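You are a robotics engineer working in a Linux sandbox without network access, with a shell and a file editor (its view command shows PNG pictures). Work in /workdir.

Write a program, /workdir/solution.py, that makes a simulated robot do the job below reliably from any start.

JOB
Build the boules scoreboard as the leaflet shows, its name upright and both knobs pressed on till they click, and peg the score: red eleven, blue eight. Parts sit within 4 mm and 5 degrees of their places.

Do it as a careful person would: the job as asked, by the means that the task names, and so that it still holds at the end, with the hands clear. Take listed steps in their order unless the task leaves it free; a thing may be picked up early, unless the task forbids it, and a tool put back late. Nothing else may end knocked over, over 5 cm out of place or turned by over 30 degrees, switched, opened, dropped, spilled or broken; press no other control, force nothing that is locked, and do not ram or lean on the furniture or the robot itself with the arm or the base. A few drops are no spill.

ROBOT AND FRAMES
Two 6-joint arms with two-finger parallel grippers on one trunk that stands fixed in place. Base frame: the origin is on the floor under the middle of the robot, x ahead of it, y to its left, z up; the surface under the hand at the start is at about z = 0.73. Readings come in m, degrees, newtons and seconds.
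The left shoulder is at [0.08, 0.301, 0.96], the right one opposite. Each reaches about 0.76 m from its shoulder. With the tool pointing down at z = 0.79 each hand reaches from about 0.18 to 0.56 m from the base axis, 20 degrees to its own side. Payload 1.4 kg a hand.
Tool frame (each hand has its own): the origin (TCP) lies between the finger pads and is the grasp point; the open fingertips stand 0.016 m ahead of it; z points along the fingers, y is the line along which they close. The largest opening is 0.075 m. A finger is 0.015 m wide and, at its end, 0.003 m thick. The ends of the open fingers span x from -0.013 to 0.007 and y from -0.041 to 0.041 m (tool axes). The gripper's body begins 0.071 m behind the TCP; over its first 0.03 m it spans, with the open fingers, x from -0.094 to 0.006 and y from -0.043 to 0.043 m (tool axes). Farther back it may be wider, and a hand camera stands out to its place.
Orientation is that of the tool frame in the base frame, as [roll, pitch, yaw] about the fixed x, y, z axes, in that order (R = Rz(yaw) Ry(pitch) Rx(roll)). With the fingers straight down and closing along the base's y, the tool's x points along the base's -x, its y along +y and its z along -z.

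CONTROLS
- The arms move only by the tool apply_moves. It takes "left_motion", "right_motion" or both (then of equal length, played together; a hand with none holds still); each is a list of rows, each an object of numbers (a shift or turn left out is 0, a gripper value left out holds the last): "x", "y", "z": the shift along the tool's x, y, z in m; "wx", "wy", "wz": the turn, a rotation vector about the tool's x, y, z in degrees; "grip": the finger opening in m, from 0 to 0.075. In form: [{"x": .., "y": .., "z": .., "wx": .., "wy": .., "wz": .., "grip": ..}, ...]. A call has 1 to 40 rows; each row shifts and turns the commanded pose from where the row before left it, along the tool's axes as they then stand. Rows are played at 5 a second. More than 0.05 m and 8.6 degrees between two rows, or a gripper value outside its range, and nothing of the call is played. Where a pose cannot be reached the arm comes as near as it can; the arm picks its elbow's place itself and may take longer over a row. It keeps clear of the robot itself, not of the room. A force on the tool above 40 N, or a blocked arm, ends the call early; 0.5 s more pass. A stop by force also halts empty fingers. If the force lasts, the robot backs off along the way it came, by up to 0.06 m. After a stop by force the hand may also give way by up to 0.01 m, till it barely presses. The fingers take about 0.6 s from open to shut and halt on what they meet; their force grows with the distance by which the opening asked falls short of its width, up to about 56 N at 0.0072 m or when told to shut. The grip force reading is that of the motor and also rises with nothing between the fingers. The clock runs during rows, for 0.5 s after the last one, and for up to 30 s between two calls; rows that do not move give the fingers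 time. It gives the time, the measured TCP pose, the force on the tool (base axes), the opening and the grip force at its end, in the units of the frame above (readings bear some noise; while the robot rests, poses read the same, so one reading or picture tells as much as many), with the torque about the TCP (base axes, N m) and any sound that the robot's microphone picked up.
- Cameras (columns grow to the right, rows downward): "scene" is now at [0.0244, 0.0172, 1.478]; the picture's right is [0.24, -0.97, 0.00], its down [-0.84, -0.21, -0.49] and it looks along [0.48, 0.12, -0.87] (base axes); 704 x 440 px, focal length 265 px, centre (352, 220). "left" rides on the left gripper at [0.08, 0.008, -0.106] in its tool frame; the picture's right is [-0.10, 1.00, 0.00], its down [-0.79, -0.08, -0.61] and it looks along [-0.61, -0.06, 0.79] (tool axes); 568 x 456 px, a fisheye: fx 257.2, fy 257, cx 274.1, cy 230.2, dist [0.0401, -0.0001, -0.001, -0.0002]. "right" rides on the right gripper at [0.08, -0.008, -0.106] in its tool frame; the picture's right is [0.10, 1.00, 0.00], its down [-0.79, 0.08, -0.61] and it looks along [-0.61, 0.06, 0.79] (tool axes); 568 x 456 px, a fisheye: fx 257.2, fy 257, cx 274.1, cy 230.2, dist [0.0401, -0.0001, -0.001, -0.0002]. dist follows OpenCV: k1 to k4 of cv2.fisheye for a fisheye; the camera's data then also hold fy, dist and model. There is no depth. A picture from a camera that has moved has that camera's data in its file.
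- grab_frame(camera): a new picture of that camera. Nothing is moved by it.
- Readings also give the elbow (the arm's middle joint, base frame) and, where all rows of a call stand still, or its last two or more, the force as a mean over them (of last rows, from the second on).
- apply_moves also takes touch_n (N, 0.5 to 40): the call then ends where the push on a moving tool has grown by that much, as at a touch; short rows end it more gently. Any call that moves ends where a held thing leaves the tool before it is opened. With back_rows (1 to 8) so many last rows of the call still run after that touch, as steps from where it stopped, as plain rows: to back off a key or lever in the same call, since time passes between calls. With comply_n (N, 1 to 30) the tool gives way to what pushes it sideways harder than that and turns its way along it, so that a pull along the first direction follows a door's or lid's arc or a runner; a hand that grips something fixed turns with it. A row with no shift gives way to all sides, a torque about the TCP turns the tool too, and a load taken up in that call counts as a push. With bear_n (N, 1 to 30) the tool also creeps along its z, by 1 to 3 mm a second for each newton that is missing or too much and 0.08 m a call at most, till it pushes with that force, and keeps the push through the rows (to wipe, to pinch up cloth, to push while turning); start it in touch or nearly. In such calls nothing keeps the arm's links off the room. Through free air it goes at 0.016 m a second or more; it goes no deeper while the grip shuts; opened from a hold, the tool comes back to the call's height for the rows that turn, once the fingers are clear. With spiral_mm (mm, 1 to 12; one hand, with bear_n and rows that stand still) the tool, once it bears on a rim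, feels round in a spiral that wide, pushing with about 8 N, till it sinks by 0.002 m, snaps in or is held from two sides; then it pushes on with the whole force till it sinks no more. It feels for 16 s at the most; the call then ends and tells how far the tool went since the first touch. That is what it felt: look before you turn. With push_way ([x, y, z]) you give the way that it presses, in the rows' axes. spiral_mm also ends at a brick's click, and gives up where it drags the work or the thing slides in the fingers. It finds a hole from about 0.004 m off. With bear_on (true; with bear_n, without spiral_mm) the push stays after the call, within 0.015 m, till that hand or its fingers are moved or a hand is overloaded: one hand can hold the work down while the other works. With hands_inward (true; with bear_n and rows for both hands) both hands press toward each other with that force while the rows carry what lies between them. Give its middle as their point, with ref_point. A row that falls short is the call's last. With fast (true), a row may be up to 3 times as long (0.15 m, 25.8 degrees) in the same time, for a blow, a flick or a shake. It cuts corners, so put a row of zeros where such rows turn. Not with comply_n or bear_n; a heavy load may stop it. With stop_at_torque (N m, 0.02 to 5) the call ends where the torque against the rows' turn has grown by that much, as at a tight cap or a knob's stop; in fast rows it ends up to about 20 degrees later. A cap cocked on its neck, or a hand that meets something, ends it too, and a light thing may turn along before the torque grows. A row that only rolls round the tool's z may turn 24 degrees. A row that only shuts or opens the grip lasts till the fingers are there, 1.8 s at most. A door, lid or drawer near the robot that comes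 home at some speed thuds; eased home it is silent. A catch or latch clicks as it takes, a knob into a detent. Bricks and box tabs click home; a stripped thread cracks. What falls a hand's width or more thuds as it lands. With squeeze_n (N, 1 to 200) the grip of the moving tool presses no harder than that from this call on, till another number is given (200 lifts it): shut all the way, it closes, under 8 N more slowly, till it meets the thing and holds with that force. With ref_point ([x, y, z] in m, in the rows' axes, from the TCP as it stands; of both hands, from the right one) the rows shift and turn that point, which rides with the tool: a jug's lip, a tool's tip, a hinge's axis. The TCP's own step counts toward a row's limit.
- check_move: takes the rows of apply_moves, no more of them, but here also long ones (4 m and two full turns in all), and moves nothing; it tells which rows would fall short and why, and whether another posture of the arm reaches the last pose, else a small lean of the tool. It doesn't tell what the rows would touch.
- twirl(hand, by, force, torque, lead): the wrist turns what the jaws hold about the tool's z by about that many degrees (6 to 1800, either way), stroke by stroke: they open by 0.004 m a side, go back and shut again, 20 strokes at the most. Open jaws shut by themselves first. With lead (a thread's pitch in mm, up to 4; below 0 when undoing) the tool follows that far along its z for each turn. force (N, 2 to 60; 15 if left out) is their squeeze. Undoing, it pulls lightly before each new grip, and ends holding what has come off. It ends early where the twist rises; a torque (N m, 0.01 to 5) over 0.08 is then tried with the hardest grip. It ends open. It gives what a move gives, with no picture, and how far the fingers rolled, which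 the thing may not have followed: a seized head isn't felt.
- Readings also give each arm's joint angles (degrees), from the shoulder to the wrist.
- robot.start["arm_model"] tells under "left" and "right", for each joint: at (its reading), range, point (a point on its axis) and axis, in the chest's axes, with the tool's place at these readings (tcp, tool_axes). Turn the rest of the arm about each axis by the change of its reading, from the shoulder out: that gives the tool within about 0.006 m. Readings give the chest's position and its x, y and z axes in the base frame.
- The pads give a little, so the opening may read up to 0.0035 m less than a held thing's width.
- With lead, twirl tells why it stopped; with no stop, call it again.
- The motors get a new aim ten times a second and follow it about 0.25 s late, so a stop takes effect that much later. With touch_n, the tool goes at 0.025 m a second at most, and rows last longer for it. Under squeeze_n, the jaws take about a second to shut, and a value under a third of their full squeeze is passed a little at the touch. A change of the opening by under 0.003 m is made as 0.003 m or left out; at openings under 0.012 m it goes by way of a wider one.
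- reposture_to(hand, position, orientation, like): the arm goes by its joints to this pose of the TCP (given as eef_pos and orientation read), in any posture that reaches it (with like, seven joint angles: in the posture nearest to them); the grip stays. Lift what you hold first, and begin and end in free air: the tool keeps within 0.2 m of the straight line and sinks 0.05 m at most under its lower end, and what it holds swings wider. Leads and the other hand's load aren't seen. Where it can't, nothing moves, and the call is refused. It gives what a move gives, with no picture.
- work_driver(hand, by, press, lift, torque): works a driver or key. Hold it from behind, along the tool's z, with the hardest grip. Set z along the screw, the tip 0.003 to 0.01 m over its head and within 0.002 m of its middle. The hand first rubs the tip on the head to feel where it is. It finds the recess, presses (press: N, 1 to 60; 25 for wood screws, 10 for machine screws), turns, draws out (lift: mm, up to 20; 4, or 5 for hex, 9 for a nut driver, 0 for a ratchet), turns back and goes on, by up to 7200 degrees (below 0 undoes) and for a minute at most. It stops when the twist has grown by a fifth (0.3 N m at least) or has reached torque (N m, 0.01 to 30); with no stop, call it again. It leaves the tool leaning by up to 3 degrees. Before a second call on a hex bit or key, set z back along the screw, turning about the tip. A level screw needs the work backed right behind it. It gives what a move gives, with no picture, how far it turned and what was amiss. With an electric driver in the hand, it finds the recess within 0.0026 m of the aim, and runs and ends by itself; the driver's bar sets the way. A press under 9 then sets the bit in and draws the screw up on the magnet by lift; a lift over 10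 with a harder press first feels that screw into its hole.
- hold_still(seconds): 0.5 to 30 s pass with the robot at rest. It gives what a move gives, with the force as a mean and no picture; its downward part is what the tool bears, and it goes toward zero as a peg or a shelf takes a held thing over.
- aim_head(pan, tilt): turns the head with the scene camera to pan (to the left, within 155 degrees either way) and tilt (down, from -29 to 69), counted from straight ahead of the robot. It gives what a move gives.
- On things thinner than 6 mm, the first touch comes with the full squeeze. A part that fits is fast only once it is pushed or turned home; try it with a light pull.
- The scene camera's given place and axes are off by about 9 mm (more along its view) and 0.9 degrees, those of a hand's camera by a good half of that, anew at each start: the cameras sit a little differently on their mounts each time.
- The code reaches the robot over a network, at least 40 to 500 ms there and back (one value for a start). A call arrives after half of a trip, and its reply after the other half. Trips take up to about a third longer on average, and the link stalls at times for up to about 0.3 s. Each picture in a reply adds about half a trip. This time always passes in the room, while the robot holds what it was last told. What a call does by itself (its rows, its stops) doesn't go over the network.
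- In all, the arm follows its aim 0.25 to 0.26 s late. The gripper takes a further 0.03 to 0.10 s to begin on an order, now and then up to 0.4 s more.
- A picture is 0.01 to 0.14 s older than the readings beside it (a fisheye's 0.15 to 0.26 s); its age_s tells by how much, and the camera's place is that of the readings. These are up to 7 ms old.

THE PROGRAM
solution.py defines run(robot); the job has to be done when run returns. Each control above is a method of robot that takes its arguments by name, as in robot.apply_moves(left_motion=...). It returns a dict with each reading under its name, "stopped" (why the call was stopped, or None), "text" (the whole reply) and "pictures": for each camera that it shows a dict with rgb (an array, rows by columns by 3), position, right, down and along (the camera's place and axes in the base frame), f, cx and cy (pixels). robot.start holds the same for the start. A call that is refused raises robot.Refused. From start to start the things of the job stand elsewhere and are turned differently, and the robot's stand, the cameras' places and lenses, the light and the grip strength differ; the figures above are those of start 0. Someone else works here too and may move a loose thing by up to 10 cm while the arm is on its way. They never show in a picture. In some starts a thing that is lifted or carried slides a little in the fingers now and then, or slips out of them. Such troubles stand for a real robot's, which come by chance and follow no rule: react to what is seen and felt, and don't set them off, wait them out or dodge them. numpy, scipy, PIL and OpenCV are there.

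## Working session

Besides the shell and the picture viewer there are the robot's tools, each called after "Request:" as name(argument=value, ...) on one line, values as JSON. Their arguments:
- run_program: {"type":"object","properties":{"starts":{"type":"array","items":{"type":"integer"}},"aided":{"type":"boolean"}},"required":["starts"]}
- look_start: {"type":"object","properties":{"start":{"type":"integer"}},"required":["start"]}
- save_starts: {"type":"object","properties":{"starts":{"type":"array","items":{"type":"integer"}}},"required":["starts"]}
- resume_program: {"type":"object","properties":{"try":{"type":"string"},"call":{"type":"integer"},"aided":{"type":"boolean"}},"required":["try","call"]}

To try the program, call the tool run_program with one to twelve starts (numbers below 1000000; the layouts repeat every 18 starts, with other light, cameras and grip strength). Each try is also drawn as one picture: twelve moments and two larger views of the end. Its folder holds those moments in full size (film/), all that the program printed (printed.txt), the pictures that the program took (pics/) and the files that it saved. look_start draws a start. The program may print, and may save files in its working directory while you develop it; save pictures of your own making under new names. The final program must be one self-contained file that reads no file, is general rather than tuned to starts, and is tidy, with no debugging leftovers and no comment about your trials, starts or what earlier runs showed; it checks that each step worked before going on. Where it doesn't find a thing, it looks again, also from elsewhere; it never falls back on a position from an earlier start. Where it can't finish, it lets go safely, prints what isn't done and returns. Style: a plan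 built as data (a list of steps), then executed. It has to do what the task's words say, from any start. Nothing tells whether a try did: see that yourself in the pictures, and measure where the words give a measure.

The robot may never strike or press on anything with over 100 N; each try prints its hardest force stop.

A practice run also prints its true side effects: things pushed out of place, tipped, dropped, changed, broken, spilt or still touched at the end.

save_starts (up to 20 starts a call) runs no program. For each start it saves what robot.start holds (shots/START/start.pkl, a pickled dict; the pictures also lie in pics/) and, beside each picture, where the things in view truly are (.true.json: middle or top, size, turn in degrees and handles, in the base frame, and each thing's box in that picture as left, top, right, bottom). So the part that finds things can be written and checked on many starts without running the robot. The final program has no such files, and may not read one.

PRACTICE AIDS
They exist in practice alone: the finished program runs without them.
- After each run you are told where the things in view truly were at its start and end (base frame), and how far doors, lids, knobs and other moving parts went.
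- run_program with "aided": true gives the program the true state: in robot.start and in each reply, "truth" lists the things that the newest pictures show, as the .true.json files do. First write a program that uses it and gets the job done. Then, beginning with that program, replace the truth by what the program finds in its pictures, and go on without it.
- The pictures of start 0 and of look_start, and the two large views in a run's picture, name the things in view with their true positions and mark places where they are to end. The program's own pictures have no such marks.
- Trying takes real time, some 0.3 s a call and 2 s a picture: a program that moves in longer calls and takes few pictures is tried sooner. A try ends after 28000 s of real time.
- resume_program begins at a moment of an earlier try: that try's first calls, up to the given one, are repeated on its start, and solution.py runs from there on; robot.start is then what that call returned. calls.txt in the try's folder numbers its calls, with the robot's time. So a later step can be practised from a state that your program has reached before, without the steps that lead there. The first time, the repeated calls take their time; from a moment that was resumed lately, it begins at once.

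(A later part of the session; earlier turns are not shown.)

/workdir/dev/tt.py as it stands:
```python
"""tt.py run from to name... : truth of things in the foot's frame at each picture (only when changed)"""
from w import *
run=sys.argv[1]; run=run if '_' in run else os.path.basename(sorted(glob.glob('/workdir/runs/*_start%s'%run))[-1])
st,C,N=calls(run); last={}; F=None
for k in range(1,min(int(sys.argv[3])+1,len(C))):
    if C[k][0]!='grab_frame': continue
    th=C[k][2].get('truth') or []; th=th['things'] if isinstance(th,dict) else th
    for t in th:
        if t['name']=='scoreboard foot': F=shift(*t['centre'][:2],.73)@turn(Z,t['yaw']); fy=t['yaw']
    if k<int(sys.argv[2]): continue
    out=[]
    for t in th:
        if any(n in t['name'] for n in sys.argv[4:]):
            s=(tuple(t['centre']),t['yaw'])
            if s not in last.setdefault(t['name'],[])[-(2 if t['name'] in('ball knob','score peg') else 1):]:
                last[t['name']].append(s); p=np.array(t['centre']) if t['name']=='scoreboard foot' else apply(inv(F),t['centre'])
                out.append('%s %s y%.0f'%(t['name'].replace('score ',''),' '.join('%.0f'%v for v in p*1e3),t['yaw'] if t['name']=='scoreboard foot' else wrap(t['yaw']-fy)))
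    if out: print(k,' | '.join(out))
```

```bash
cd /workdir; cat src/e_arms.py
```

```text
# ---------------------------------------------------------------- the arms

def read_pose(reply, hand):
    T = move(reply[hand + "_eef_pos"])
    T[:3, :3] = Rotation.from_euler("xyz", reply[hand + "_orientation"], degrees=True).as_matrix()
    return T


def hand_spheres(*gaps):
    """Spheres round the fingers at some openings, the palm and the camera, in the tool's frame."""
    rows = []
    for gap, (z, far, thick), side in itertools.product(gaps, FINGER_PROFILE, (-1, 1)):
        rows += [(x, side * (gap / MM + thick) / 2, z, thick / 2) for x in np.linspace(far + thick / 2, 8 - thick / 2, 3)]
    rows += [(x, y, -85, 25) for x in (-73, -43, -13) for y in (-23, 0, 23)]
    rows += [(-44, 0, z, 38) for z in (-125, -155, -185)]
    rows += [(x, 0, -122, 19) for x in (5, 30, 55)] + [(86, y, -117, 21) for y in (-7, 7)]
    return np.array(rows) * MM


def hand_berth():
    """The spheres that the robot keeps off its own body; it gives the back of the palm a wider berth."""
    spheres = hand_spheres(OPEN)
    spheres[:, 3] += 0.012 * (spheres[:, 0] < -0.07)
    return spheres[(spheres[:, 3] > 0.018) | (np.arange(len(spheres)) % 3 == 0)]


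class Arm:
    """An arm with its hand and camera. Each joint is a spring with friction, so its command has to lead it."""
    STIFFNESS = np.array([1.4, 1.4, 1.4, 0.175, 0.175, 0.175])      # N m a degree
    FRICTION = np.array([0.2, 0.3, 0.32, 0.33, 0.3, 0.28])          # degrees
    MOST_LEAD = np.array([7.3, 12.2, 12.2])

    def __init__(self, kalman, start, hand):
        self.hand, self.chain = hand, Chain(start, hand)
        self.order = self.chain.angles(read_pose(start, hand))
        self.trim, self.burden, self.grip, self.wariness = np.zeros(6), 0.0, None, 0.0
        self.joints = Joints(kalman, self.chain, self.order)
        self.jitter = Frame(kalman, self.joints)
        self.tool = Frame(kalman, self.jitter, covariance=spread(0.8, 0.25))
        mount = CAMERA_MOUNTS[hand]
        self.camera = Frame(kalman, self.tool, mount, spread((5, 2.5, 5), 0.35, inv(mount)))
        self.jaws = Body(kalman, "jaws", Kind(jaw_shape(hand), "dark", [], SAME))
        self.jaws.parent, self.jaws.rel, self.load = self.tool, np.eye(4), None
        self.read(start)

    def read(self, reply):
        self.joints.read(self.chain.angles(read_pose(reply, self.hand)))
        self.jitter.settle(self.joints, np.eye(4), spread(0.12, 0.04))
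        self.gap = reply[self.hand + "_finger_gap"]

    @property
    def q(self):
        return self.joints.true

    @property
    def hold(self):
        """The tool's pose on its load; a foot that has drooped in the fingers comes level again as it is set down."""
        return self.grip if self.load.kind is KINDS["foot"] else inv(self.load.rel)

    def angles(self, T):
        """True joint angles for true poses of the tool."""
        return self.chain.angles(move(-self.joints.values[:3]) @ T @ inv(self.tool.rel))

    def pose(self, q):
        return move(self.joints.values[:3]) @ self.chain.pose(q) @ self.tool.rel

    def polar(self, outward, radius, z, lean, roll=0.0):
        """Joint angles for a place round the arm's base, turned outward from straight ahead."""
        return self.angles(shift(*self.chain.base[:2]) @ turn(Z, -self.chain.side * outward) @ shift(radius, 0, z)
                           @ hand_axes(0, lean, roll))

    def spheres(self, q, hand, as_read=False):
        """Centres and radii along the arm, from the shoulder to the given spheres of the hand."""
        shoulder, elbow, end, wrist, tool = self.chain.links(q + (self.joints.q - self.q) * as_read)
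        parts = [(shoulder, [(0, 0, z, 0.052) for z in np.linspace(0, self.chain.upper, 6)]),
                 (elbow, [(x, 0, 0, 0.05) for x in np.linspace(0.05, self.chain.fore, 5)]),
                 (end, [(self.chain.neck, 0, z, 0.038) for z in (0.025, 0.065)]), (tool, hand)]
        centres = np.concatenate([apply(T, np.array(rows)[:, :3]) for T, rows in parts], -2)
        return centres + self.joints.values[:3] * (not as_read), np.concatenate([np.array(rows)[:, 3] for _, rows in parts])

    def solids(self):
        """What of the arm can hide things from a camera."""
        shoulder, elbow, end, _, _ = move(self.joints.values[:3]) @ np.array(self.chain.links(self.q))
        return ([(LIMB, shoulder @ turn(Y, -90)), (LIMB, elbow), (WRIST, end), (PALM, self.tool.pose)]
                + [(shape, self.tool.pose @ shift(y=side * self.gap / 2)) for side, shape in FINGERS.items()])

    def strain(self, q, force, point):
        """The leads at which the joints press with a force at a point of the tool."""
        lever = self.chain.pose(q)[:3, :3] @ point
        return np.degrees(self.chain.jacobian(q)).T @ np.r_[force, np.cross(lever, force)] / self.STIFFNESS

    def swing(self, way, point):
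        """How far aside a point of the tool goes for each newton along a way, when nothing holds against it."""
        give = apply(self.pose(self.q + self.strain(self.q, way, point)), point) - apply(self.pose(self.q), point)
        return norm(np.cross(give, way))

    def strength(self, q):
        """The newtons with which the tool can press down before the elbow or the wrist counts as blocked."""
        _, elbow, end, wrist, tool = self.chain.links(q)
        levers = [np.abs(np.cross(tool[..., :3, 3] - T[..., :3, 3], T[..., :3, axis])[..., 2]) + 1e-3
                  for T, axis in ((elbow, 1), (end, 1), (wrist, 2))]
        return (self.MOST_LEAD * self.STIFFNESS[2:5] / np.stack(levers, -1)).min(-1)

    def bias(self, q):
        """The leads that hold the arm and its load still."""
        return self.trim + (self.strain(q, self.burden * Z, self.load.rel[:3] @ np.r_[self.load.shape.middle, 1]) if self.load else 0)

    def friction(self, q):
        """The shoulder's grows with the weight that it holds out."""
        return self.FRICTION * (1 + np.eye(6)[1] * ramp(q[1], -20, 100) * 2.2)

    def orders(self, path, rubs=True):
        """The commands that make the joints follow a path of true angles."""
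        orders, last = [], self.joints.q
        way = np.clip((self.order - last - self.bias(self.q)) / self.friction(last), -1, 1) * rubs
        for true in path:
            q = self.joints.reading_for(true)
            moves = np.abs(q - last) > 0.025
            way, last = np.where(moves, np.sign(q - last) * rubs, way), np.where(moves, q, last)
            orders.append(last + way * self.friction(q) + self.bias(true))
        return np.array(orders)

    def rows(self, orders):
        """Rows for commands, with the command that each one leads to; long steps are split."""
        rows, last = [], self.order
        for order in np.clip(orders, self.chain.low + 0.3, self.chain.high - 0.3):
            distance, degrees = apart(self.chain.pose(last), self.chain.pose(order))
            for q in np.linspace(last, order, 2 + int(max(distance / 0.046, degrees / 8)))[1:]:
                step, last = untwist(inv(self.chain.pose(last)) @ self.chain.pose(q)), q
                rows.append((dict(zip(("x", "y", "z", "wx", "wy", "wz"), np.r_[step[:3], np.degrees(step[3:])].tolist())), q))
        return rows


# ---------------------------------------------------------------- the table as it is known

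LOOSE = spread((12, 12, 0.2), (0.1, 0.1, 12))
NUDGED = spread((4, 4, 0.1), (0.05, 0.05, 4))
LAID = spread((2, 2, 0.2), (0.1, 0.1, 2))


def on_table(pose, covariance):
    """A covariance in the table's axes, in those of a pose."""
    R = np.kron(np.eye(2), pose[:3, :3].T)
    return R @ covariance @ R.T


def in_pads(grip, mm, degrees):
    """The covariance of a held thing that slides and swivels between the pads by about so much."""
    return adjoint(grip) @ spread((mm, 0.15 * mm, mm), (0.15 * degrees, degrees, 0.15 * degrees)) @ adjoint(grip).T


class World:
    """The robot's link, its cameras and all things on the table."""

    def __init__(self, robot):
        self.robot, self.kalman, self.whites, self.clicks = robot, Filter(), {}, 0
        self.arms = [Arm(self.kalman, robot.start, hand) for hand in HANDS]
        self.cameras = {arm.hand: arm.camera for arm in self.arms}
        self.cameras["scene"] = Frame(self.kalman, None, Picture(robot.start["pictures"]["scene"]).given, spread((6, 6, 9), 0.7))
        self.things = {name: Body(self.kalman, name, KINDS[kind]) for name, kind in PARTS.items()}
        for name, place in IN_HOLDER.items():
            self.things[name].settle(self.things["holder"], move(np.array(place) * MM), spread((1, 0.6, 0.4), (1, 0.5, 0.5)))
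        for hand in HANDS:
            self.track(View(self, self.cameras[hand], robot.start["pictures"][hand]))

    def known(self):
        return [body for body in self.things.values() if body.known]

    def family(self, body):
        return [body] + [other for other in self.things.values() if other is not body and other.rides_on(body)]

    def call(self, control, **arguments):
        try:
            reply = getattr(self.robot, control)(**arguments)
        except self.robot.Refused as refusal:
            raise Trouble(str(refusal)) from refusal
        for arm in self.arms:
            arm.read(reply)
        self.clicks += any(word in str(reply.get("heard")) for word in ("snap", "click"))
        return reply

    def hides(self, eye, points, but=()):
        solids = [(body.shape, body.pose, 0.0005) for body in self.known() if body not in but]
        solids += [(shape, T, 0.0015) for shape, T in [(TRUNK, np.eye(4))] + self.arms[0].solids() + self.arms[1].solids()]
        hidden = np.zeros(len(points), bool)
        for shape, T, grow in solids:
            T = inv(T)
            hidden |= shape.hides(apply(T, eye), apply(T, points), grow)
        return hidden

    def look(self, *cameras):
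        """New pictures, with all known things matched in them."""
        self.call("hold_still", seconds=0.5)
        pictures = [self.robot.grab_frame(camera=camera)["pictures"][camera] for camera in cameras]
        views = [View(self, self.cameras[camera], data) for camera, data in zip(cameras, pictures)]
        for body in self.things.values():
            body.fits = []
        for view in views:
            self.track(view)
        for arm in self.arms:
            if arm.load and not arm.load.trusted:
                self._follow_load(arm.load, sorted(views, key=lambda view: view.camera is not arm.camera))
        return views

    def track(self, view):
        for arm in self.arms:
            if view.camera is arm.camera and arm.gap > OPEN - 0.001 and not arm.load:
                self._learn(view, arm.jaws, view.fit(arm.jaws))
        # The clearest things come first, since each one tells better where the camera is.
        fits = [(view.fit(body), body) for body in self.known() if all(body is not arm.load for arm in self.arms)]
        for _, body in sorted([pair for pair in fits if pair[0]], key=lambda pair: -pair[0].merit):
            self._follow(view, body)

    def _learn(self, view, body, fit, least=FAIR):
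        if fit and fit.length >= 20:
            body.fits.append(fit)
            if fit.quality > least and fit.surprise < 30:
                trust = 0.05 if body.kind is KINDS["leaflet"] else float(ramp(fit.quality, 0.25, 0.6))
                self.kalman.update(view.coupling(body), trust * fit.H, trust * fit.b)

    def _follow(self, view, body):
        """Matches a thing that may have been nudged."""
        fit = view.fit(body)
        if fit and fit.length > 50 and (fit.quality < 0.55 or fit.surprise > 20):
            leeway = spread(1.5, 2) if body.parent else on_table(body.pose, NUDGED)
            other = view.fit(body, leeway)
            if other and other.quality > max(fit.quality + 0.1 * (fit.surprise <= 20) - 0.02, 0.5) and other.surprise < 16:
                body.loosen(leeway)
                fit = other
        self._learn(view, body, fit)

    def _follow_load(self, body, views):
        """Matches a held thing, which is only taken to have slid where the pictures together clearly speak for that."""
        doubts = {view: view.doubt(body) for view in views}

        def story(order, leeway):
            pose, surprise = body.pose, 0.0
            for view in order:
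                fit = view.match(body, pose, leeway + doubts[view])
                if fit and fit.length >= 20 and fit.quality > FINE:
                    pose, surprise = pose @ twist(fit.shift), surprise + fit.surprise
                    leeway = np.linalg.solve(np.eye(6) + leeway @ fit.H, leeway)
            fits = filter(None, (view.match(body, pose, 0.2 * doubts[view]) for view in views))
            return sum(fit.merit for fit in fits) - 0.1 * surprise, pose, leeway

        fits = filter(None, (view.fit(body) for view in views))
        if any(fit.length > 40 and (fit.quality < 0.6 or fit.surprise > 12) for fit in fits):
            slides = [story(order, in_pads(inv(body.rel), 4 * scale, 7 * scale))
                      for scale in (1, 2.5) for order in itertools.permutations(views)]
            # Nothing slides upward.
            slides = [slide for slide in slides if (slide[1] @ inv(body.rel) - body.parent.pose)[2, 3] < 0.003]
            merit, pose, leeway = max(slides, key=lambda slide: slide[0], default=(-np.inf, None, None))
            if merit > story(views, np.zeros((6, 6)))[0] + 1.6:
                body.rel = inv(body.parent.pose) @ pose
                body.loosen(leeway)
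        for view in views:
            self._learn(view, body, view.fit(body), FINE)

    def lay(self, body, pose, covariance):
        """Takes a thing to lie loose in a pose, with a covariance in the table's axes."""
        body.settle(None, pose, on_table(pose, covariance))

    def bases(self, body):
        """What a thing may lie on, besides the table."""
        return [self.things[name] for name in ("foot", "holder") if body.tumbled and body.size < 0.08]

    def level(self, body, points):
        """The height of what bears a thing at some places."""
        levels = np.full(np.shape(points)[:-1], TABLE)
        for base in self.bases(body):
            high = base.shape.blocks[0][1]
            levels[(np.abs(apply(inv(base.pose), points)[..., :2]) < high[:2]).all(-1)] = TABLE + high[2]
        return levels

    def at_rest(self, body):
        """The nearest pose in which a thing lies still; a round thing is spun about its axis to suit."""
        pose = move(body.centre) if body.kind is KINDS["jack"] else body.pose
        if body.kind.twins is ROUND and abs(pose[2, 2]) < 0.9:
            pose = pose @ turn(Z, heading(pose[2, :2]) + 90)
        rest = max(body.kind.rests, key=lambda rest: rest[2, :3] @ pose[2, :3])
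        R = (pose @ inv(rest))[:3, :3]
        return shift(*body.centre[:2], self.level(body, body.centre)) @ turn(Z, heading(R[:2, 0] + (R[1, 1], -R[0, 1]))) @ rest

    def merit(self, body):
        """Above 0 where the newest pictures showed it where it is thought to be, and 0 if they couldn't show it."""
        return sum(fit.merit for fit in body.fits if fit.length > 25)

    def _seeds(self, view, body, rest, level, near):
        """Poses on a level where the picture has the thing's stuff in the thing's size."""
        pitch = 0.003
        outline = apply(rest, corners(*body.shape.blocks[0]))
        half = np.abs(outline[:, :2]).max(0)
        height = np.interp(0.7 if half.max() > 0.02 else 0.45, (0, 1), (outline[:, 2].min(), outline[:, 2].max()))
        x, y = np.meshgrid(np.arange(0.0, 0.9, pitch), np.arange(-0.55, 0.85, pitch))
        points = np.dstack([x, y, np.full(x.shape, level + height)])
        pixels = view.pixels(points)
        stuff, plain, dark = (sample(view.picture.likeness(cue), pixels) for cue in (body.kind.cue, "plain", "dark"))
        if body.kind.cue in SHADES:
            disc = cv2.getStructuringElement(cv2.MORPH_ELLIPSE, (2 * int(half.min() / pitch) + 11,) * 2)
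            stuff = np.minimum(cv2.morphologyEx(stuff, cv2.MORPH_TOPHAT, disc), 1) * np.maximum(plain, 0.5)
        elif body.kind.cue == "brown":
            stuff *= ramp(dark, 0.5, 1.5)
        u, v = np.meshgrid(*[span(norm(half) + 0.012, pitch)] * 2)
        yaws = np.arange(0, 180, 15) if half.max() > 0.02 else np.zeros(1)
        scores = []
        for yaw in np.radians(yaws):
            out = np.maximum(np.abs(u * math.cos(yaw) + v * math.sin(yaw)) - half[0], np.abs(v * math.cos(yaw) - u * math.sin(yaw)) - half[1])
            inside, rim = out < -0.001, (out > 0.003) & (out < 0.012)
            scores.append(cv2.filter2D(stuff, -1, inside / inside.sum() - rim / rim.sum()) * cv2.filter2D(plain + 0.5, -1, rim / rim.sum()))
        best = np.max(scores, 0) * view.picture.shows(pixels) * (np.hypot(x - near[0], y - near[1]) < near[2])
        size = 2 * int(max(half.min(), 0.012) / pitch) + 1
        rows, columns = np.nonzero((best == cv2.dilate(best, np.ones((size, size)))) & (best > 0.15))
        spots = points[rows, columns]
        reach = np.min([norm(spots[:, :2] - arm.chain.base[:2], axis=1) for arm in self.arms], 0)
        borne = (self.level(body, spots) == level) | (level == TABLE)
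        free = borne & view.sees(spots, self.family(body)) & (reach < 0.7 + 0.2 * (not body.kind.grips)) & ((spots[:, 0] > 0.17) | (np.abs(spots[:, 1]) > 0.45))
        ways = (0, 180) if len(yaws) > 1 else (0,) if abs(rest[2, 2]) > 0.9 else range(0, 360, 30)
        return [shift(spots[k, 0], spots[k, 1], level) @ turn(Z, yaws[np.argmax(scores, 0)[rows[k], columns[k]]] + way) @ rest
                for k in np.argsort(-best[rows, columns] * free)[:min(free.sum(), 8 if len(ways) == 1 else 4)] for way in ways]

    def best_guess(self, body, views, guesses, loose=False):
        """The pose that the pictures speak for most, or None; each guess has a view, a pose and a covariance."""
        family, found = self.family(body), []
        before = body.parent, body.rel, [member.known for member in family]
        body.parent = None
        for member in family:
            member.known = True
        for view, pose, covariance in guesses:
            body.rel = pose
            fit = view.match(body, pose, covariance)
            if fit and fit.quality > FAIR:
                body.rel = pose @ twist(fit.shift)
                if not (loose and self.crowded(body, body.rel, -0.004)):
                    fits = [other.match(member, member.pose, spread(1.5, 1)) for other in views for member in family]
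                    found.append((sum(fit.merit for fit in fits if fit), body.rel))
        body.parent, body.rel = before[:2]
        for member, known in zip(family, before[2]):
            member.known = known
        merit, pose = max(found, key=lambda pair: pair[0], default=(0, None))
        return pose if merit > 0.05 * (body.size / MM) ** 0.65 else None

    def adopt(self, body, views):
        """Follows a thing that was found anew."""
        for member in self.family(body):
            member.known, member.fits = True, []
        for member, view in itertools.product(self.family(body), views):
            self._follow(view, member)

    def search(self, body, views, near=(0.4, 0.1, 1.0)):
        """Looks for a thing lying loose near a place (x, y, radius); whether it was found."""
        wide = spread((7, 7, 0.2), (0.1, 0.1, 12)) if body.size < 0.06 else LOOSE
        rests = body.kind.rests if body.tumbled else body.kind.rests[:1]
        levels = [TABLE] + [TABLE + base.shape.blocks[0][1][2] for base in self.bases(body)]
        guesses = [(view, pose, on_table(pose, wide)) for view, rest, level in itertools.product(views, rests, levels)
                   for pose in self._seeds(view, body, rest, level, near)]
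        pose = self.best_guess(body, views, guesses, loose=True)
        if pose is not None:
            self.lay(body, pose, LOOSE if body.size > 0.2 else spread((8, 8, 0.2), (0.5, 0.5, 10)))
            self.adopt(body, views)
        return pose is not None

    def spot(self, body, views, parent, poses, covariance):
        """Looks for a thing in some poses on another; whether it was found."""
        pose = self.best_guess(body, views, [(view, pose, covariance) for view in views for pose in poses])
        if pose is not None:
            body.settle(parent, inv(parent.pose) @ pose, covariance)
            self.adopt(body, views)
        return pose is not None

    def crowded(self, body, poses, margin, others=None):
        """Whether a thing in these poses comes nearer than a margin to others."""
        spheres = body.shape.spheres()
        others = [other for other in self.known() if not other.rides_on(body)] if others is None else others
        blocks = [(other.pose, *block) for other in others for block in other.shape.blocks]
        return distances(apply(poses, spheres[:, :3]), spheres[:, 3], blocks) < margin


def distances(centres, radii, blocks):
    """For each set of spheres, the least gap to any of the blocks (pose, low, high), up to 5 cm."""
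    points, sizes = centres.reshape(-1, 3), np.broadcast_to(radii, centres.shape[:-1]).ravel()
    gaps = np.full(len(points), 0.05)
    for T, low, high in blocks:
        middle, half = apply(T, (low + high) / 2), (high - low) / 2
        extent = np.abs(T[:3, :3]) @ half + 0.05
        k = np.nonzero(points[:, 2] - sizes < middle[2] + extent[2])[0]
        k = k[(np.abs(points[k, :2] - middle[:2]) - sizes[k, None] < extent[:2]).all(1)]
        if len(k):
            out = np.abs((points[k] - middle) @ T[:3, :3]) - half
            gaps[k] = np.minimum(gaps[k], norm(np.maximum(out, 0), axis=1) + np.minimum(out.max(1), 0) - sizes[k])
    return gaps.reshape(centres.shape[:-1]).min(-1)
```

```bash
cd /workdir; cat src/g_grips.py; ls runs | tail -36 | tr '\n' ' '
```

```text
# ---------------------------------------------------------------- the board, and grips that lead there

@dataclass
class Seat:
    """A part's place on the board."""
    pose: np.ndarray         # in the foot's frame
    bases: tuple = ()        # the parts that it goes into
    depth: float = 0.0       # how far it goes in
    tips: tuple = ((0, 0, 0),)       # the part's points that go in first
    sway: tuple = (0.8, 0.0)         # degrees of tilt and spin that help it in
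    touch: float = 1.5       # newtons with which it feels for the hole
    way: tuple = (0, 0, -1)  # in the part's frame
    slides: tuple = (0.0,)   # how far short of its place it may be let go
    clicks: bool = False
    swing: float = 0.02      # how far its tip may swing aside when it slips in


def make_seats():
    """In the leaflet's order."""
    posts = {colour + " post": move(mortise(colour) * MM) for colour in SIDE}
    centre = sum(posts.values()) / 2
    seats = {"foot": Seat(np.eye(4), depth=0.02)}
    seats.update({name: Seat(pose, ("foot",), TENON * MM, [-TENON * MM * Z], (0.8, 1.5)) for name, pose in posts.items()})
    seats["slate"] = Seat(centre, tuple(posts), POST_HEIGHT * MM, [-0.041 * X, 0.041 * X], (0.3, 1.2), 1.0,
                          slides=(0, 0.01, 0.02, 0.03, 0.045), swing=0.0015)
    seats["name bar"] = Seat(centre @ shift(z=POST_HEIGHT * MM), tuple(posts), 0.034, [-0.065 * X, 0.065 * X], (0.5, 0.8))
    for number, (name, pose) in zip(("first", "second"), posts.items()):
        seats[number + " knob"] = Seat(pose @ shift(z=(POST_HEIGHT + BAR_HEIGHT) * MM), (name,), 0.010, clicks=True)
    seats["chalk"] = Seat(move(np.r_[CHALK_HOLE, FOOT_TOP - 18] * MM), ("foot",), 0.018, touch=1.0)
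    seats["jack"] = Seat(move(np.r_[RING, 41.5] * MM), ("foot",), 0.004, [-0.0145 * Z], touch=0.8)
    for number, colour, (name, pose) in zip(("first", "second"), SIDE, posts.items()):
        seats[number + " peg"] = Seat(pose @ move(score_hole(SCORE[colour]) * MM) @ LYING, (name,), 0.016, [0.016 * Z],
                                      touch=0.7, way=Z)
    return seats


SEATS = make_seats()
LIFT, REGRASP = 0.03, 5.0


class Stop:
    """Where a part is taken or left: its equally good poses, their ways out, and whether it is pressed there."""

    def __init__(self, kind, pose, out=LIFT * Z, slides=(0.0,), pressed=False):
        slides = np.repeat(slides, len(kind.twins))
        self.twins = np.resize(kind.twins, (len(slides), 4, 4))
        self.poses = move(slides[:, None] * unit(out)) @ pose @ self.twins
        self.outs, self.slides, self.pressed = out - slides[:, None] * unit(out), slides, pressed
        self.things = None       # what stands round it, where that isn't what stands there now


def seat_stop(name, pose, slides=None):
    seat = SEATS[name]
    return Stop(KINDS[PARTS[name]], pose, -pose[:3, :3] @ seat.way * (seat.depth + 0.02), slides or seat.slides, seat.clicks)


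@dataclass
class Leg:
    """One carry of a part: the grip is on the part turned by twin; it ends in one of a stop's poses."""
    arm: Arm
    grip: Grip
    twin: np.ndarray
    stop: Stop
    choice: int


class Transfer:
    """Finds the arm and grip that take a part to its goal, by way of free spots on the table where need be.

    Costs are kept in rows with a column for each arm and grip. Reserve keeps the joints so many more degrees off their limits.
    """

    def __init__(self, arms, body, things, reserve=0.0):
        self.arms, self.body, self.things = arms, body, [thing for thing in things if thing is not body]
        self.holder = next((arm for arm in arms if arm.load is body), None)
        grips = list(body.kind.grips) + ([Grip(self.holder.hold, self.holder.gap, 0.0)] if self.holder else [])
        self.columns, self.grips = list(itertools.product(arms, grips)), np.array([grip.pose for grip in grips])
        self.widths = np.array([grip.width for grip in grips])
        bulky = hand_spheres()
        fits = distances(apply(self.grips, bulky[:, :3]), bulky[:, 3], blocks_of([(body.shape, np.eye(4))])) > 0.003
        self.fixed = np.tile([grip.cost if fit else np.inf for grip, fit in zip(grips, fits)], 2)
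        for failed, pose in body.failures:
            self.fixed += np.concatenate([3 * (arm is failed) * ramp(apart(pose, self.grips)[1], 45, 0) for arm in arms])
        # Limits are eased for a part in the hand, which never sits quite as it was planned.
        self.reserve, self.ease = (-2.0, 0.002) if self.holder else (reserve, 0.0)
        if self.holder:
            self.fixed[[len(grips) - 1, -1]] = np.inf

    def costs(self, stop, exact=True, wanted=None):
        """The cost of each column at a stop, and its best pose; only exact ones heed what is in the way."""
        tools = stop.poses[:, None] @ self.grips
        wanted = np.ones(len(self.columns), bool) if wanted is None else wanted
        table = np.full((len(tools), 2, len(self.grips)), np.inf)
        for (k, some), width in itertools.product(enumerate(wanted.reshape(2, -1)), np.unique(self.widths)):
            rows, columns = np.nonzero((tools[..., 2, 2] < (-0.8 if stop.pressed else 0.35)) & some & (self.widths == width))
            if len(rows):
                table[rows, k, columns] = self._costs(self.arms[k], width, tools[rows, columns], stop.outs[rows], stop, exact)
        table = table.reshape(len(tools), -1) + stop.slides[:, None] / 0.012
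        return table.min(0), table.argmin(0)

    def _costs(self, arm, width, tools, outs, stop, exact):
        """The cost of tool poses at a stop: of the worst place on the part's way out and on the open fingers' way back."""
        opening, things = min(width + 2 * self.body.kind.spare, OPEN), stop.things or self.things
        spaces, dip = (Space(arm, [width, opening], things), Space(arm, [opening], things)), 0.0005 + self.ease
        lowest = (tools[:, 2, :3] @ spaces[1].spheres[:, :3].T - spaces[1].spheres[:, 3]).min(-1) + tools[:, 2, 3]
        cost = np.where(lowest > TABLE - dip, 0.0, np.inf)
        for back, out in [(0, 0), (0, 1), (1, 0), (0, 0.2), (0.4, 0), (0, 0.5)][:6 if exact else 2]:
            live, space = np.isfinite(cost), spaces[back > 0]
            q = arm.angles(move(out * outs[live]) @ tools[live] @ shift(z=-back * STANDOFF))
            slack = arm.chain.slack(q) - self.reserve
            here = np.where(slack > 4, 2 * ramp(slack, 22, 4) + np.abs(q[:, 4] - 90) / 60 + np.abs(q[:, 5]) / 200, np.inf)
            k = np.isfinite(here)
            if stop.pressed and not back + out:
                here[k] += 12 * ramp(arm.strength(q[k]), 28, 12)
            if exact and k.any():
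                gaps, freedom = space.gaps(q[k], dip), space.freedom(q[k]) - 0.001 * self.reserve
                clear = (gaps > 0.001 - self.ease) & (freedom > 0)
                here[k] += np.where(clear, 2 * ramp(gaps, 0.012, 0) + 3 * ramp(freedom, 0.015, 0), np.inf)
            cost[live] = np.maximum(cost[live], here)
        return cost

    def source(self):
        """The cost of having the part in each column's grip, and the twin to take."""
        body = self.body
        if self.holder:
            held = [arm is self.holder and grip is self.columns[-1][1] for arm, grip in self.columns]
            return np.where(held, 0, np.inf), np.zeros(len(held), int)
        costs, twins = self.costs(seat_stop(body.name, body.pose, [0.0]) if body.seated else Stop(body.kind, body.pose))
        return costs + self.fixed, twins

    def outlook(self, rough):
        """About the cost of having the part in each column's grip, after regrasps at spots with these rough costs."""
        held = self.source()[0]
        for _ in range(2 if len(rough) else 0):
            held = np.minimum(held, (rough + (rough + held).min(1, keepdims=True)).min(0) + self.fixed + REGRASP)
        return held

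    def plan(self, goal, spots, direct=True):
        """The next leg of the way; spots gives the free spots when they are needed."""
        (start, twins), stops, tables = self.source(), [goal], [self.costs(goal)]
        column, best = int(np.argmin(start + tables[0][0])), 0
        if not direct or (start + tables[0][0])[column] > REGRASP + 4:
            stops += spots()
            tables += [self.costs(stop, exact=False) for stop in stops[1:]]
            column, best = self._detour(start, stops, tables, direct)
        return Leg(*self.columns[column], self.body.kind.twins[twins[column]], stops[best], tables[best][1][column])

    def anywhere(self, spots):
        """The easiest leg to one of some spots."""
        start, twins = self.source()
        rough = [(start + self.costs(stop, False, np.isfinite(start))[0]).min() for stop in spots]
        for k in np.argsort(rough)[:60]:
            end, choices = self.costs(spots[k], True, np.isfinite(start))
            column = int(np.argmin(start + end))
            if np.isfinite((start + end)[column]):
                return Leg(*self.columns[column], self.body.kind.twins[twins[column]], spots[k], choices[column])
        raise NoGrip("no grip moves the " + self.body.name)

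    def _detour(self, start, stops, tables, direct):
        """The first column and stop of the cheapest way with up to three regrasps; stops get exact when they are chosen."""
        exact = {0}
        while True:
            C = np.array([table[0] for table in tables])
            levels = [np.r_[0, np.full(len(C) - 1, np.inf)]]
            for _ in range(3):
                onward = (C + levels[-1][:, None]).min(0)
                levels.append(np.r_[0, (C[1:] + onward + self.fixed).min(1) + REGRASP])
            entry, chain = start, []
            for level in levels[::-1]:
                totals = C + level[:, None] + entry
                totals[0] += 0 if direct or chain else np.inf
                stop, column = np.unravel_index(np.argmin(totals), totals.shape)
                if np.isinf(totals[stop, column]):
                    raise NoGrip("no grip takes the " + self.body.name + " to its place")
                chain.append((int(column), int(stop)))
                entry = C[stop] + self.fixed
                if stop == 0:
                    break
            rough = {stop for _, stop in chain} - exact
            if not rough:
                return chain[0]
            for stop in rough:
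                tables[stop] = self.costs(stops[stop])
            exact |= rough


WORK_ROOM = Shape().box((-150, -95, 0), (150, 110, 220))
BOARD_ROOM = Shape().box((-125, -67, 0), (125, 67, 75)).box((-110, -5, 0), (110, 50, 260))


class Table:
    """The stretch of table that the things stand on, with a hand's width more at its ends, and the board's site on it."""

    def __init__(self, world):
        self.world, self.site, self.shut_in = world, None, set()
        self.seed = 0            # of the free spots, which stay the same while a part is on its way
        points = np.vstack([apply(thing.pose, corners(*block))[:, :2] for thing in world.known() for block in thing.shape.blocks])
        inner, along = 0.8 * points + 0.1 * (points.min(0) + points.max(0)), 0.16 * world.things["leaflet"].pose[:2, 0]
        self.bounds = ConvexHull(np.vstack([points, inner + along, inner - along])).equations

    def carries(self, body, poses):
        points = apply(poses, corners(*body.shape.blocks[0]))[..., :2]
        return (points @ self.bounds[:, :2].T + self.bounds[:, 2]).max((-1, -2)) < 0.02

    def fixtures(self):
        return [thing for thing in self.world.known() if not thing.kind.grips or thing.parent is self.world.things["holder"]]

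    def loose(self):
        """The parts that lie on the table, but for the foot."""
        return [body for body in self.world.known() if body.kind.grips and body.parent is None and body.name != "foot"]

    def standing(self, name, site):
        """What will stand round a part when its turn has come."""
        before = list(SEATS)[:list(SEATS).index(name)]
        return ([thing for thing in self.fixtures() if thing.name not in before + [name]]
                + [Ghost(KINDS[PARTS[other]].shape, site @ SEATS[other].pose) for other in before])

    def in_the_way(self, body, sites):
        """Whether a loose thing lies where the board is to be built; those that go in first may lie closer."""
        spheres = body.shape.spheres()
        centres = apply(inv(sites) @ body.pose, spheres[:, :3])
        shape, margin = (KINDS["foot"].shape, 0.025) if "post" in body.name else (WORK_ROOM, 0.0)
        return distances(centres, spheres[:, 3], blocks_of([(shape, np.eye(4))])) < margin

    def board(self, body):
        """The room that the board may take up by the time of a part's turn."""
        return [] if body.name == "foot" else [Ghost(KINDS["foot"].shape if "post" in body.name else BOARD_ROOM, self.site)]

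    def can_take(self, body, things, reserve=0.0):
        return np.isfinite(Transfer(self.world.arms, body, things, reserve).source()[0]).any()

    def spots(self, body, count=240, rest=None):
        """Free places to lay a part down in; the slate can't be taken up from the table, and a fallen knob may stay on its side."""
        if body.name == "slate" and rest is None:
            return []
        rests = body.kind.rests[:1 + (body.tumbled and body.kind is KINDS["knob"])] if rest is None else [rest]
        x, y, yaw = np.random.default_rng(self.seed).uniform((0.1, -0.5, 0), (0.65, 0.7, 360), (30000, 3)).T
        poses = shift(x, y, TABLE) @ turn(Z, yaw) @ np.resize(rests, (len(x), 4, 4))
        poses = poses[self.carries(body, poses)]
        others = [thing for thing in self.world.known() if thing is not body]
        if self.site is not None and body.name != "foot":
            others = others + [Ghost(KINDS["foot"].shape if "post" in body.name else WORK_ROOM, self.site)]
        return [Stop(body.kind, pose) for pose in poses[~self.world.crowded(body, poses, 0.03, others)][:count]]

    def choose_site(self):
        """Where all parts go in most easily, and the fewest have to be moved; the foot's own place is the first site."""
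        things, fixtures = self.world.things, self.fixtures()
        x, y, yaw = grid(np.arange(0.34, 0.54, 0.02), np.arange(-0.2, 0.55, 0.025), np.arange(-150, 10, 10))
        sites = shift(x, y, TABLE) @ turn(Z, yaw)
        sites = sites[self.carries(things["foot"], sites) & ~self.world.crowded(things["foot"], sites, 0.04, fixtures)]
        sites = np.concatenate([[self.world.at_rest(things["foot"])], sites])
        moving = REGRASP * (sum(self.in_the_way(body, sites) for body in self.loose()) + (np.arange(len(sites)) > 0))
        transfers = {name: Transfer(self.world.arms, things[name], fixtures, 3.0) for name in SEATS}
        rough = {name: np.array([transfers[name].costs(stop, False)[0] for stop in self.spots(things[name], 60)]) for name in SEATS}
        outlooks = {name: transfers[name].outlook(rough[name]) for name in SEATS}

        def cost(name, site, exact):
            transfer, outlook = transfers[name], outlooks[name]
            transfer.things = self.standing(name, site)
            if exact and not (things[name] in self.loose() and self.in_the_way(things[name], site)):
                outlook = transfer.outlook(rough[name])
            goal = seat_stop(name, site @ SEATS[name].pose)
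            return min((transfer.costs(goal, exact, np.isfinite(outlook))[0] + outlook).min() * (1 + (name == "slate")), 60)

        totals, order = moving, ["slate", "red post", "blue post", "foot"]
        for names, keep in ((order[:1], 500), (order[1:], 200), ([name for name in SEATS if name not in order], 200)):
            totals = totals + [sum(cost(name, site, False) for name in names) for site in sites]
            best = np.argsort(totals)[:keep]
            sites, totals, moving = sites[best], totals[best], moving[best]
        # What a site turns out to cost more than was thought, its neighbours will too.
        exact, least = np.zeros(len(sites), bool), totals[0]
        while not exact[np.argmin(totals)] and (exact.sum() < 12 or totals[exact].min() > least + 45) and exact.sum() < 40:
            k = np.argmin(totals)
            distance, degrees = apart(sites, sites[k])
            more = moving[k] + sum(cost(name, sites[k], True) for name in SEATS) - totals[k]
            totals = totals + min(more, 25) * np.exp(-(distance / 0.04) ** 2 - (degrees / 20) ** 2) * ~exact
            totals[k] += max(more - 25, 0)
            exact[k] = True
        self.site = sites[np.argmin(np.where(exact, totals, np.inf))]
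        self.shut_in = {body for body in self.loose() if not self.can_take(body, fixtures + self.board(body), 5.0)}
018_start44 018_start46 018_start49 018_start52 018_start53 018_start56 018_start58 018_start59 018_start60 018_start63 018_start65 019_start72 019_start73 019_start74 019_start75 019_start76 019_start77 019_start78 019_start79 019_start80 019_start81 019_start83 019_start89 020_start0 021_start112 021_start116 021_start82 021_start84 021_start85 021_start86 021_start87 021_start88 021_start94 021_start96 021_start98 021_start99 
```

```bash
cd /workdir; cat src/f_paths.py; cat dev/f dev/c.py
```

```text
# ---------------------------------------------------------------- paths and moves

STRIDE = np.array([7, 7, 6, 4, 3, 2]) * MM      # about how far a degree of each joint moves the hand
STANDOFF = 0.045                                # from where the fingers go straight to a thing


@dataclass(eq=False)
class Ghost:
    """A shape where a thing is going to be, or may still be."""
    shape: Shape
    pose: np.ndarray


def blocks_of(solids, grow=0.0):
    return [(T, low - grow, high + grow) for shape, T in solids for low, high in shape.blocks]


class Space:
    """What an arm has to keep clear of: the table, some things, the robot and perhaps the other arm."""
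    BERTH = hand_berth()

    def __init__(self, arm, gaps, things, other=None, load=None):
        self.arm, self.spheres = arm, hand_spheres(*gaps)
        if load:
            spheres = load.shape.spheres()
            self.spheres = np.vstack([self.spheres, np.c_[apply(load.rel, spheres[:, :3]), 1.2 * spheres[:, 3]]])
        self.blocks = blocks_of([(thing.shape, thing.pose) for thing in things]) + blocks_of(other.solids() if other else [], 0.012)

    def gaps(self, q, dip=-np.inf):
        """The least gaps to the things and the table; the fingertips may reach so far under the table's top."""
        centres, radii = self.arm.spheres(q, self.spheres)
        heights = centres[..., 2] - radii - TABLE
        heights[(radii < 0.006) & (heights > -dip)] = 1.0
        radii = radii + 0.003 * (radii > 0.018)
        return np.minimum(heights.min(-1) - 0.003, distances(centres, radii, self.blocks))

    def freedom(self, q):
        """Above 0 where the arm is off its joints' limits, the trunk and itself."""
        centres, radii = self.arm.spheres(q, self.BERTH, as_read=True)
        trunk = distances(centres[..., 8:, :], radii[8:], blocks_of([(TRUNK, np.eye(4))]))
        own = norm(centres[..., 11:, None, :] - centres[..., None, :5, :], axis=-1) - radii[11:, None] - radii[:5]
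        limits = self.arm.chain.slack(q + self.arm.joints.q - self.arm.q)
        return np.minimum(np.minimum(trunk - 0.008, own.min((-1, -2)) - 0.004) - self.arm.wariness, (limits - 2) * 0.003)

    def excess(self, q, margin):
        return np.minimum(self.gaps(q) - margin, self.freedom(q))

    def _waypoints(self, ends, count, random):
        """Joint angles near the ends and between them: some with the hand shifted, some with the arm drawn in."""
        q = ends[0] + np.clip(random.uniform(-0.4, 1.4, (count, 1)), 0, 1) * (ends[1] - ends[0])
        sizes, normal, uniform = random.uniform(0.05, 1, (count, 1)), random.normal, random.uniform
        steps = normal(size=(count, 3)) * 0.05 + uniform(0, 0.25, (count, 1)) * Z
        shifted = self.arm.angles(move(sizes * steps) @ self.arm.pose(q) @ move(-sizes * uniform(0, 0.15, (count, 1)) * Z))
        tucked = np.c_[q[:, 0], uniform(-30, 10, count), uniform(70, 120, count), uniform(20, 70, count), np.full(count, 90), q[:, 5]]
        return np.vstack([shifted, q + sizes * (tucked - q)]) + np.tile(sizes, (2, 1)) * normal(size=(2 * count, 6)) * (5, 3, 3, 8, 10, 12)

    def route(self, start, goal, random):
        """The corners of a clear way in joint angles, with the widest of some margins that there is a way for."""
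        ends = np.array([start, goal])

        def length(*way):
            return norm(np.diff(way, axis=0) * STRIDE, axis=1).sum() + 0.05 * len(way)

        def clear(a, b):
            q = np.linspace(a, b, int(norm((b - a) * STRIDE) / 0.008) + 2)
            # Where an end is tight, the way has to widen from there.
            needed = (tight + 0.15 * norm((q[:, None] - ends) * STRIDE, axis=-1)).min(1)
            return (self.excess(q, margin) > np.minimum(needed, 0)).all()

        def cut(way):
            far = next((k for k in range(len(way) - 1, 1, -1) if clear(way[0], way[k])), 1)
            return way if len(way) < 3 else way[:1] + cut(way[far:])

        for margin, count in ((0.025, 50), (0.015, 80), (0.008, 250), (0.002, 400)):
            tight = self.excess(ends, margin) - 0.002
            if clear(start, goal):
                return ends
            nodes, trees, found = self._waypoints(ends, count, random), ([[start]], [[goal]]), []
            for node in random.permutation(nodes[self.excess(nodes, margin) > 0]):
                ways = [next((way + [node] for way in sorted(tree, key=lambda way: length(way[-1], node))[:2] if clear(way[-1], node)), None)
                        for tree in trees]
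                if all(ways):
                    found.append(cut(ways[0] + ways[1][-2::-1]))
                    if len(found) == 5:
                        break
                else:
                    for tree, way in zip(trees, ways):
                        tree += [way] if way else []
            if found:
                return min(found, key=lambda way: length(*way))
        raise NoWay("no clear way")


def eased(distance, degrees, pace):
    """The shares of a way that start and end gently; pace 1 is the fastest."""
    count = math.ceil(max(distance / 0.036, degrees / 6.2, 1e-6) / pace * math.pi / 2 + 0.5)
    return (1 - np.cos(np.linspace(0, math.pi, count + 1)[1:])) / 2


class Mover:
    """Moves the arms through the world."""

    def __init__(self, world):
        self.world, self.random = world, np.random.default_rng(1)
        self.ghosts = []         # of lost things

    def other(self, arm):
        return self.world.arms[arm is self.world.arms[0]]

    def space(self, arm):
        things = [thing for thing in self.world.known() if thing is not arm.load]
        return Space(arm, [arm.gap], things + self.ghosts, self.other(arm), arm.load)

    def play(self, arm, orders):
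        """Sends commands to an arm; the last reply. Where the robot would be in its own way, the arm keeps farther off from then on."""
        steps = arm.rows(orders)
        for k in range(0, len(steps), 40):
            rows, orders = zip(*steps[k:k + 40])
            motion = {arm.hand + "_motion": list(rows)}
            if "fall short" in self.world.robot.check_move(**motion)["text"]:
                arm.wariness += 0.005
                raise NoWay("the robot is in its own way")
            reply = self.world.call("apply_moves", **motion)
            arm.order = arm.joints.q if reply["stopped"] else orders[-1]
            if reply["stopped"]:
                raise Trouble(reply["stopped"])
        return reply

    def fingers(self, arm, gap, **options):
        reply = self.world.call("apply_moves", **{arm.hand + "_motion": [{"grip": float(min(gap, OPEN))}]}, **options)
        if reply["stopped"]:
            arm.order = arm.joints.q
        return reply

    def travel(self, arm, goal):
        """Goes to joint angles round all that is in the way."""
        if norm((goal - arm.q) * STRIDE) < 0.012:
            return
        pace = 1.0 if not arm.load else 0.4 if arm.load.kind is KINDS["foot"] else 0.65
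        ends, path = self.space(arm).route(arm.q, goal, self.random), []
        for a, b in zip(ends, ends[1:]):
            poses = arm.pose(np.linspace(a, b, 11))
            path += [a + (b - a) * share for share in eased(*10 * np.max(apart(poses[1:], poses[:-1]), 1), pace)]
        arm.trim = np.zeros(6)
        self.play(arm, arm.orders(path))

    def straight(self, arm, pose, pace):
        path = arm.angles(between(arm.tool.pose, pose, eased(*apart(arm.tool.pose, pose), pace)))
        if not arm.chain.can_follow(np.vstack([arm.q, path]) + arm.joints.q - arm.q):
            raise NoWay("out of reach")
        return path

    def glide(self, arm, pose, pace=0.25):
        """Goes straight to a pose of the tool; the last reply."""
        return self.play(arm, arm.orders(self.straight(arm, pose, pace)))

    def approach(self, arm, pose, tolerance):
        """Glides to a pose, and drives on those joints that friction has left short, unless the table is met."""
        ways = np.sign(arm.angles(pose) - arm.q)
        for _ in range(4):
            if self.glide(arm, pose)[arm.hand + "_force"][2] > 6:
                return self.relax(arm)
            if apart(pose, arm.tool.pose)[0] < tolerance:
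                return
            errors = np.clip(arm.angles(pose) - arm.q, -1, 1)
            arm.trim, ways = arm.trim + 0.6 * errors * (np.sign(errors) == ways), np.sign(errors)

    def back_off(self, arm):
        """Draws open fingers back from a thing, or slides them off it aslant where there is no room for that."""
        space, turns = self.space(arm), turn(Y, [0, 25, -25, 50, -50, 75, -75])
        poses = arm.tool.pose @ turns @ shift(z=-STANDOFF) @ inv(turns)
        for k in np.argsort(space.excess(arm.angles(poses), -0.003) < 0, kind="stable"):
            try:
                return self.glide(arm, poses[k])
            except NoWay:
                continue

    def settle(self, arm, pose, tolerance, way, point=(0, 0, 0)):
        """Lines a point of the tool up with a pose along a way, in free air; a dying tremble frees the joints of their friction."""
        tremble = np.linspace(3, 0, 12)[:, None] * (-1) ** np.arange(12)[:, None] * arm.friction(arm.q)
        for gain in (0.7, 0.5, 0.3):
            miss = apply(pose, point) - apply(arm.tool.pose, point)
            if norm(miss - 0.6 * (miss @ way) * way) < tolerance and apart(pose, arm.tool.pose)[1] < 0.3 + 0.3 * tolerance / MM:
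                break
            orders = arm.orders(self.straight(arm, pose, 0.25), rubs=False)
            self.play(arm, np.vstack([orders, orders[-1] + tremble]))
            arm.trim = arm.trim + gain * np.clip(arm.angles(pose) - arm.q, -2, 2)

    def stir(self, arm, pose, point, way, force, radius, sway):
        """Bears on a point of the tool along a way, while it circles round its place and the tool sways about it (degrees: tilt, spin)."""
        time = np.arange(24) + self.random.uniform(0, 100)
        swell = np.interp(np.arange(24), [0, 14, 20, 23], [0.4, 1, 1, 0.2])
        centre, sideways = apply(pose, point), circle(way, 1)[0]
        offsets, tilts = (turn(way, time * rate)[:, :3, :3] @ sideways * swell[:, None] for rate in (45, -33))
        spins = swell * np.sin(time * 1.25)
        sways = np.array([twist(np.r_[0, 0, 0, np.radians(sway[0] * tilt + sway[1] * spin * way)]) for tilt, spin in zip(tilts, spins)])
        path = arm.angles(move(centre + radius * offsets) @ sways @ move(-centre) @ pose)
        self.play(arm, arm.orders(path) + ramp(np.arange(1, 25), 0, 4)[:, None] * arm.strain(path[0], force * way, point))

    def relax(self, arm, force=0 * Z):
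        """Lets whatever the hand touches take its load, and presses on it with no more than a force."""
        arm.burden = 0.0
        order = arm.joints.q + arm.trim + arm.strain(arm.q, force, np.zeros(3))
        self.play(arm, np.linspace(arm.order, order, 3 + int(np.abs(arm.order - order).max() / 3))[1:])

    def park(self, arm):
        self.travel(arm, arm.polar(80, 0.2, 0.99, 10))

    def viewpoints(self, arm, point, distance, space):
        """Joint angles at which an arm's camera has a point in clear view past its fingers, and the camera's poses."""
        count, uniform = 2500, self.random.uniform
        axes = hand_axes(heading(point - arm.chain.base) + uniform(-60, 60, count), uniform(-25, 85, count), uniform(-70, 70, count))
        sight = unit(np.c_[uniform(-0.4, 0.4, count), uniform(-0.65, -0.1, count), np.ones(count)]) * distance * uniform(0.8, 1.6, (count, 1))
        q = arm.angles(move(point) @ axes @ move(-apply(arm.camera.rel, sight)))
        q = q[arm.chain.slack(q) > 6]
        q = q[space.excess(q, 0.03) > 0]
        return q, arm.pose(q) @ arm.camera.rel

    def observe(self, arm, points, across, avoid=(), thing=None):
        """Brings an arm's camera to see some points, looking across the line of sight from another place; whether it could."""
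        space, centre = self.space(arm), np.mean(points, 0)
        space.blocks += blocks_of(avoid, 0.005)
        q, cameras = self.viewpoints(arm, centre, 0.17 + 0.4 * norm(points[-1] - points[0]), space)
        seen, eyes = apply(inv(cameras), points), cameras[:, :3, 3]
        sights = unit(centre - eyes)
        scores = ramp(angle(seen, Z), 46, 36).min(1) * ramp(seen[..., 1] / seen[..., 2], 0.3, 0).min(1) / norm(seen, axis=-1).max(1)
        scores *= (norm(np.cross(sights, unit(centre - across)), axis=1) + 0.4) * ramp(-sights[:, 2], -0.3, 0.35) * ramp(-sights[:, 2], 1.4, 0.7)
        probes = np.vstack([point + 0.008 * circle(Z, 6) + 0.004 * Z for point in points])
        best = np.argsort(-scores)[:60]
        scores = [scores[k] * (0.1 + np.mean(~self.world.hides(eyes[k], probes, [self.other(arm).load, thing]))) for k in best]
        for k in best[np.argsort(scores)[::-1][:3]]:
            try:
                self.travel(arm, q[k])
                return True
            except NoWay:
                continue
        return False
#!/bin/bash
# f start from to keep
r=$(basename $(ls -d /workdir/runs/*_start$1 | tail -1))
L=1 /workdir/dev/tr $r $2 $3 | grep -v "! bring\|! place\|! play\|^[0-9]* place\|^[0-9]* bring\|push" | python -c "
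import sys,re
keep='$4'.split(',')
for l in sys.stdin:
    if ' look ' in l: l=re.sub(r' ([a-z]{4}) [0-9!/]+',lambda m:m.group(0) if m.group(1) in keep else '',l)
    print(re.sub(' trim .*','',l.rstrip())[:${W:-130}])"
"""c.py half run:k:name ... tiles of plain/overlay crops (run = start number in the newest batch unless NNN_K)"""
from w import *
half=int(sys.argv[1]); T=[]; S=int(os.environ.get('S',240))
def runname(r):
    if '_' in r: a,b=r.split('_'); return '%03d_start%s'%(int(a),b)
    return os.path.basename(sorted(glob.glob('/workdir/runs/*_start%s'%r))[-1])
for a in sys.argv[2:]:
    r,ks,name=a.split(':'); run=runname(r)
    name=[n for n in PARTS if (n[0]+n.split()[-1][:3] if ' ' in n else n[:4])==name or n==name][0]
    for k in ks.split(','):
        w,V=restore(run,int(k)); b=w.things[name]
        for v in V:
            if v.picture.bend is None and not os.environ.get('SCENE'): continue
            if not v.picture.shows(v.pixels(np.array([b.centre])))[0]: continue
            ims=[cv2.resize(zoom(v,b.centre,half,S/2/half,l),(S,S)) for l in (False,True)]
            cv2.putText(ims[0],r+':'+k,(3,14),0,0.5,(255,0,255),1); T.append(np.hstack(ims))
n=int(os.environ.get('N',4))
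while len(T)%n and len(T)>n: T.append(T[0]*0)
Image.fromarray(np.vstack([np.hstack(T[i:i+n]) for i in range(0,len(T),n)])).save('/workdir/pics/a.png')
```

```bash
cd /workdir/dev; W=170 ./f 84 690 760 fpeg
```

```text
690 fingers 49.0 -> 49.1 force 0
692 gl [-0.7 0.4 -0.2] deg 0.4
694 look right fpeg 81
694 take first peg left grip [0 9 -18] z[0 -0.71 0.71]
697 fingers 30.0 -> 30.1 force 0
703 look left fpeg 60
705 se2 [0.1 2.1 -2.5] deg 0.38
707 search first peg True [380.89 -184.84]
707 look left fpeg 45
707 take first peg right grip [0 11 -17] z[0 -0.98 0.17]
712 fingers 30.0 -> 29.9 force 0
716 look right fpeg 47
718 se2 [0 2.1 2.2] deg 0.30
720 look right fpeg 45
724 se4 [-0.2 0.5 -0.7] deg 0.17
726 gl [1.4 -1.2 0.8] deg 0.4
728 gl [0.1 0.4 -0.2] deg 0.1
729 fingers 0.0 -> 12.8 force 33
731 gl [-0.6 0 0.2] deg 0.4
733 look right fpeg 44
733 insert first peg short 0 strength 18
739 observe left
744 look left,right fpeg 41/47 first peg off [-2.09 -38.31 5.96] rot [0.04 0.0
748 se4 [0.3 0.5 1.3] deg 0.18
751 look left,right fpeg 40 first peg off [-0.28 -23.08 1.45] rot [-0.05 -0.1
755 se4 [-0.3 -0.4 0.8] deg 0.22
757 gl [0.6 1.8 2.9] deg 0.7 tip [-1.8 -2.9 -14.4] rot [-0.1 0.2 0.6]
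757 enter first peg short 0 strength 18
759 stir 0.7N r2 tip [0.1 -2.3 -10.4] rot [0.4 0.7 0.4]
```

```bash
cd /workdir/dev; N=3 python c.py 40 84:694,703,707,716,733,744:fpeg 99:750,763,783:speg; python tt.py 84 690 790 "first peg" | head -30
```

```text
(no output)
```

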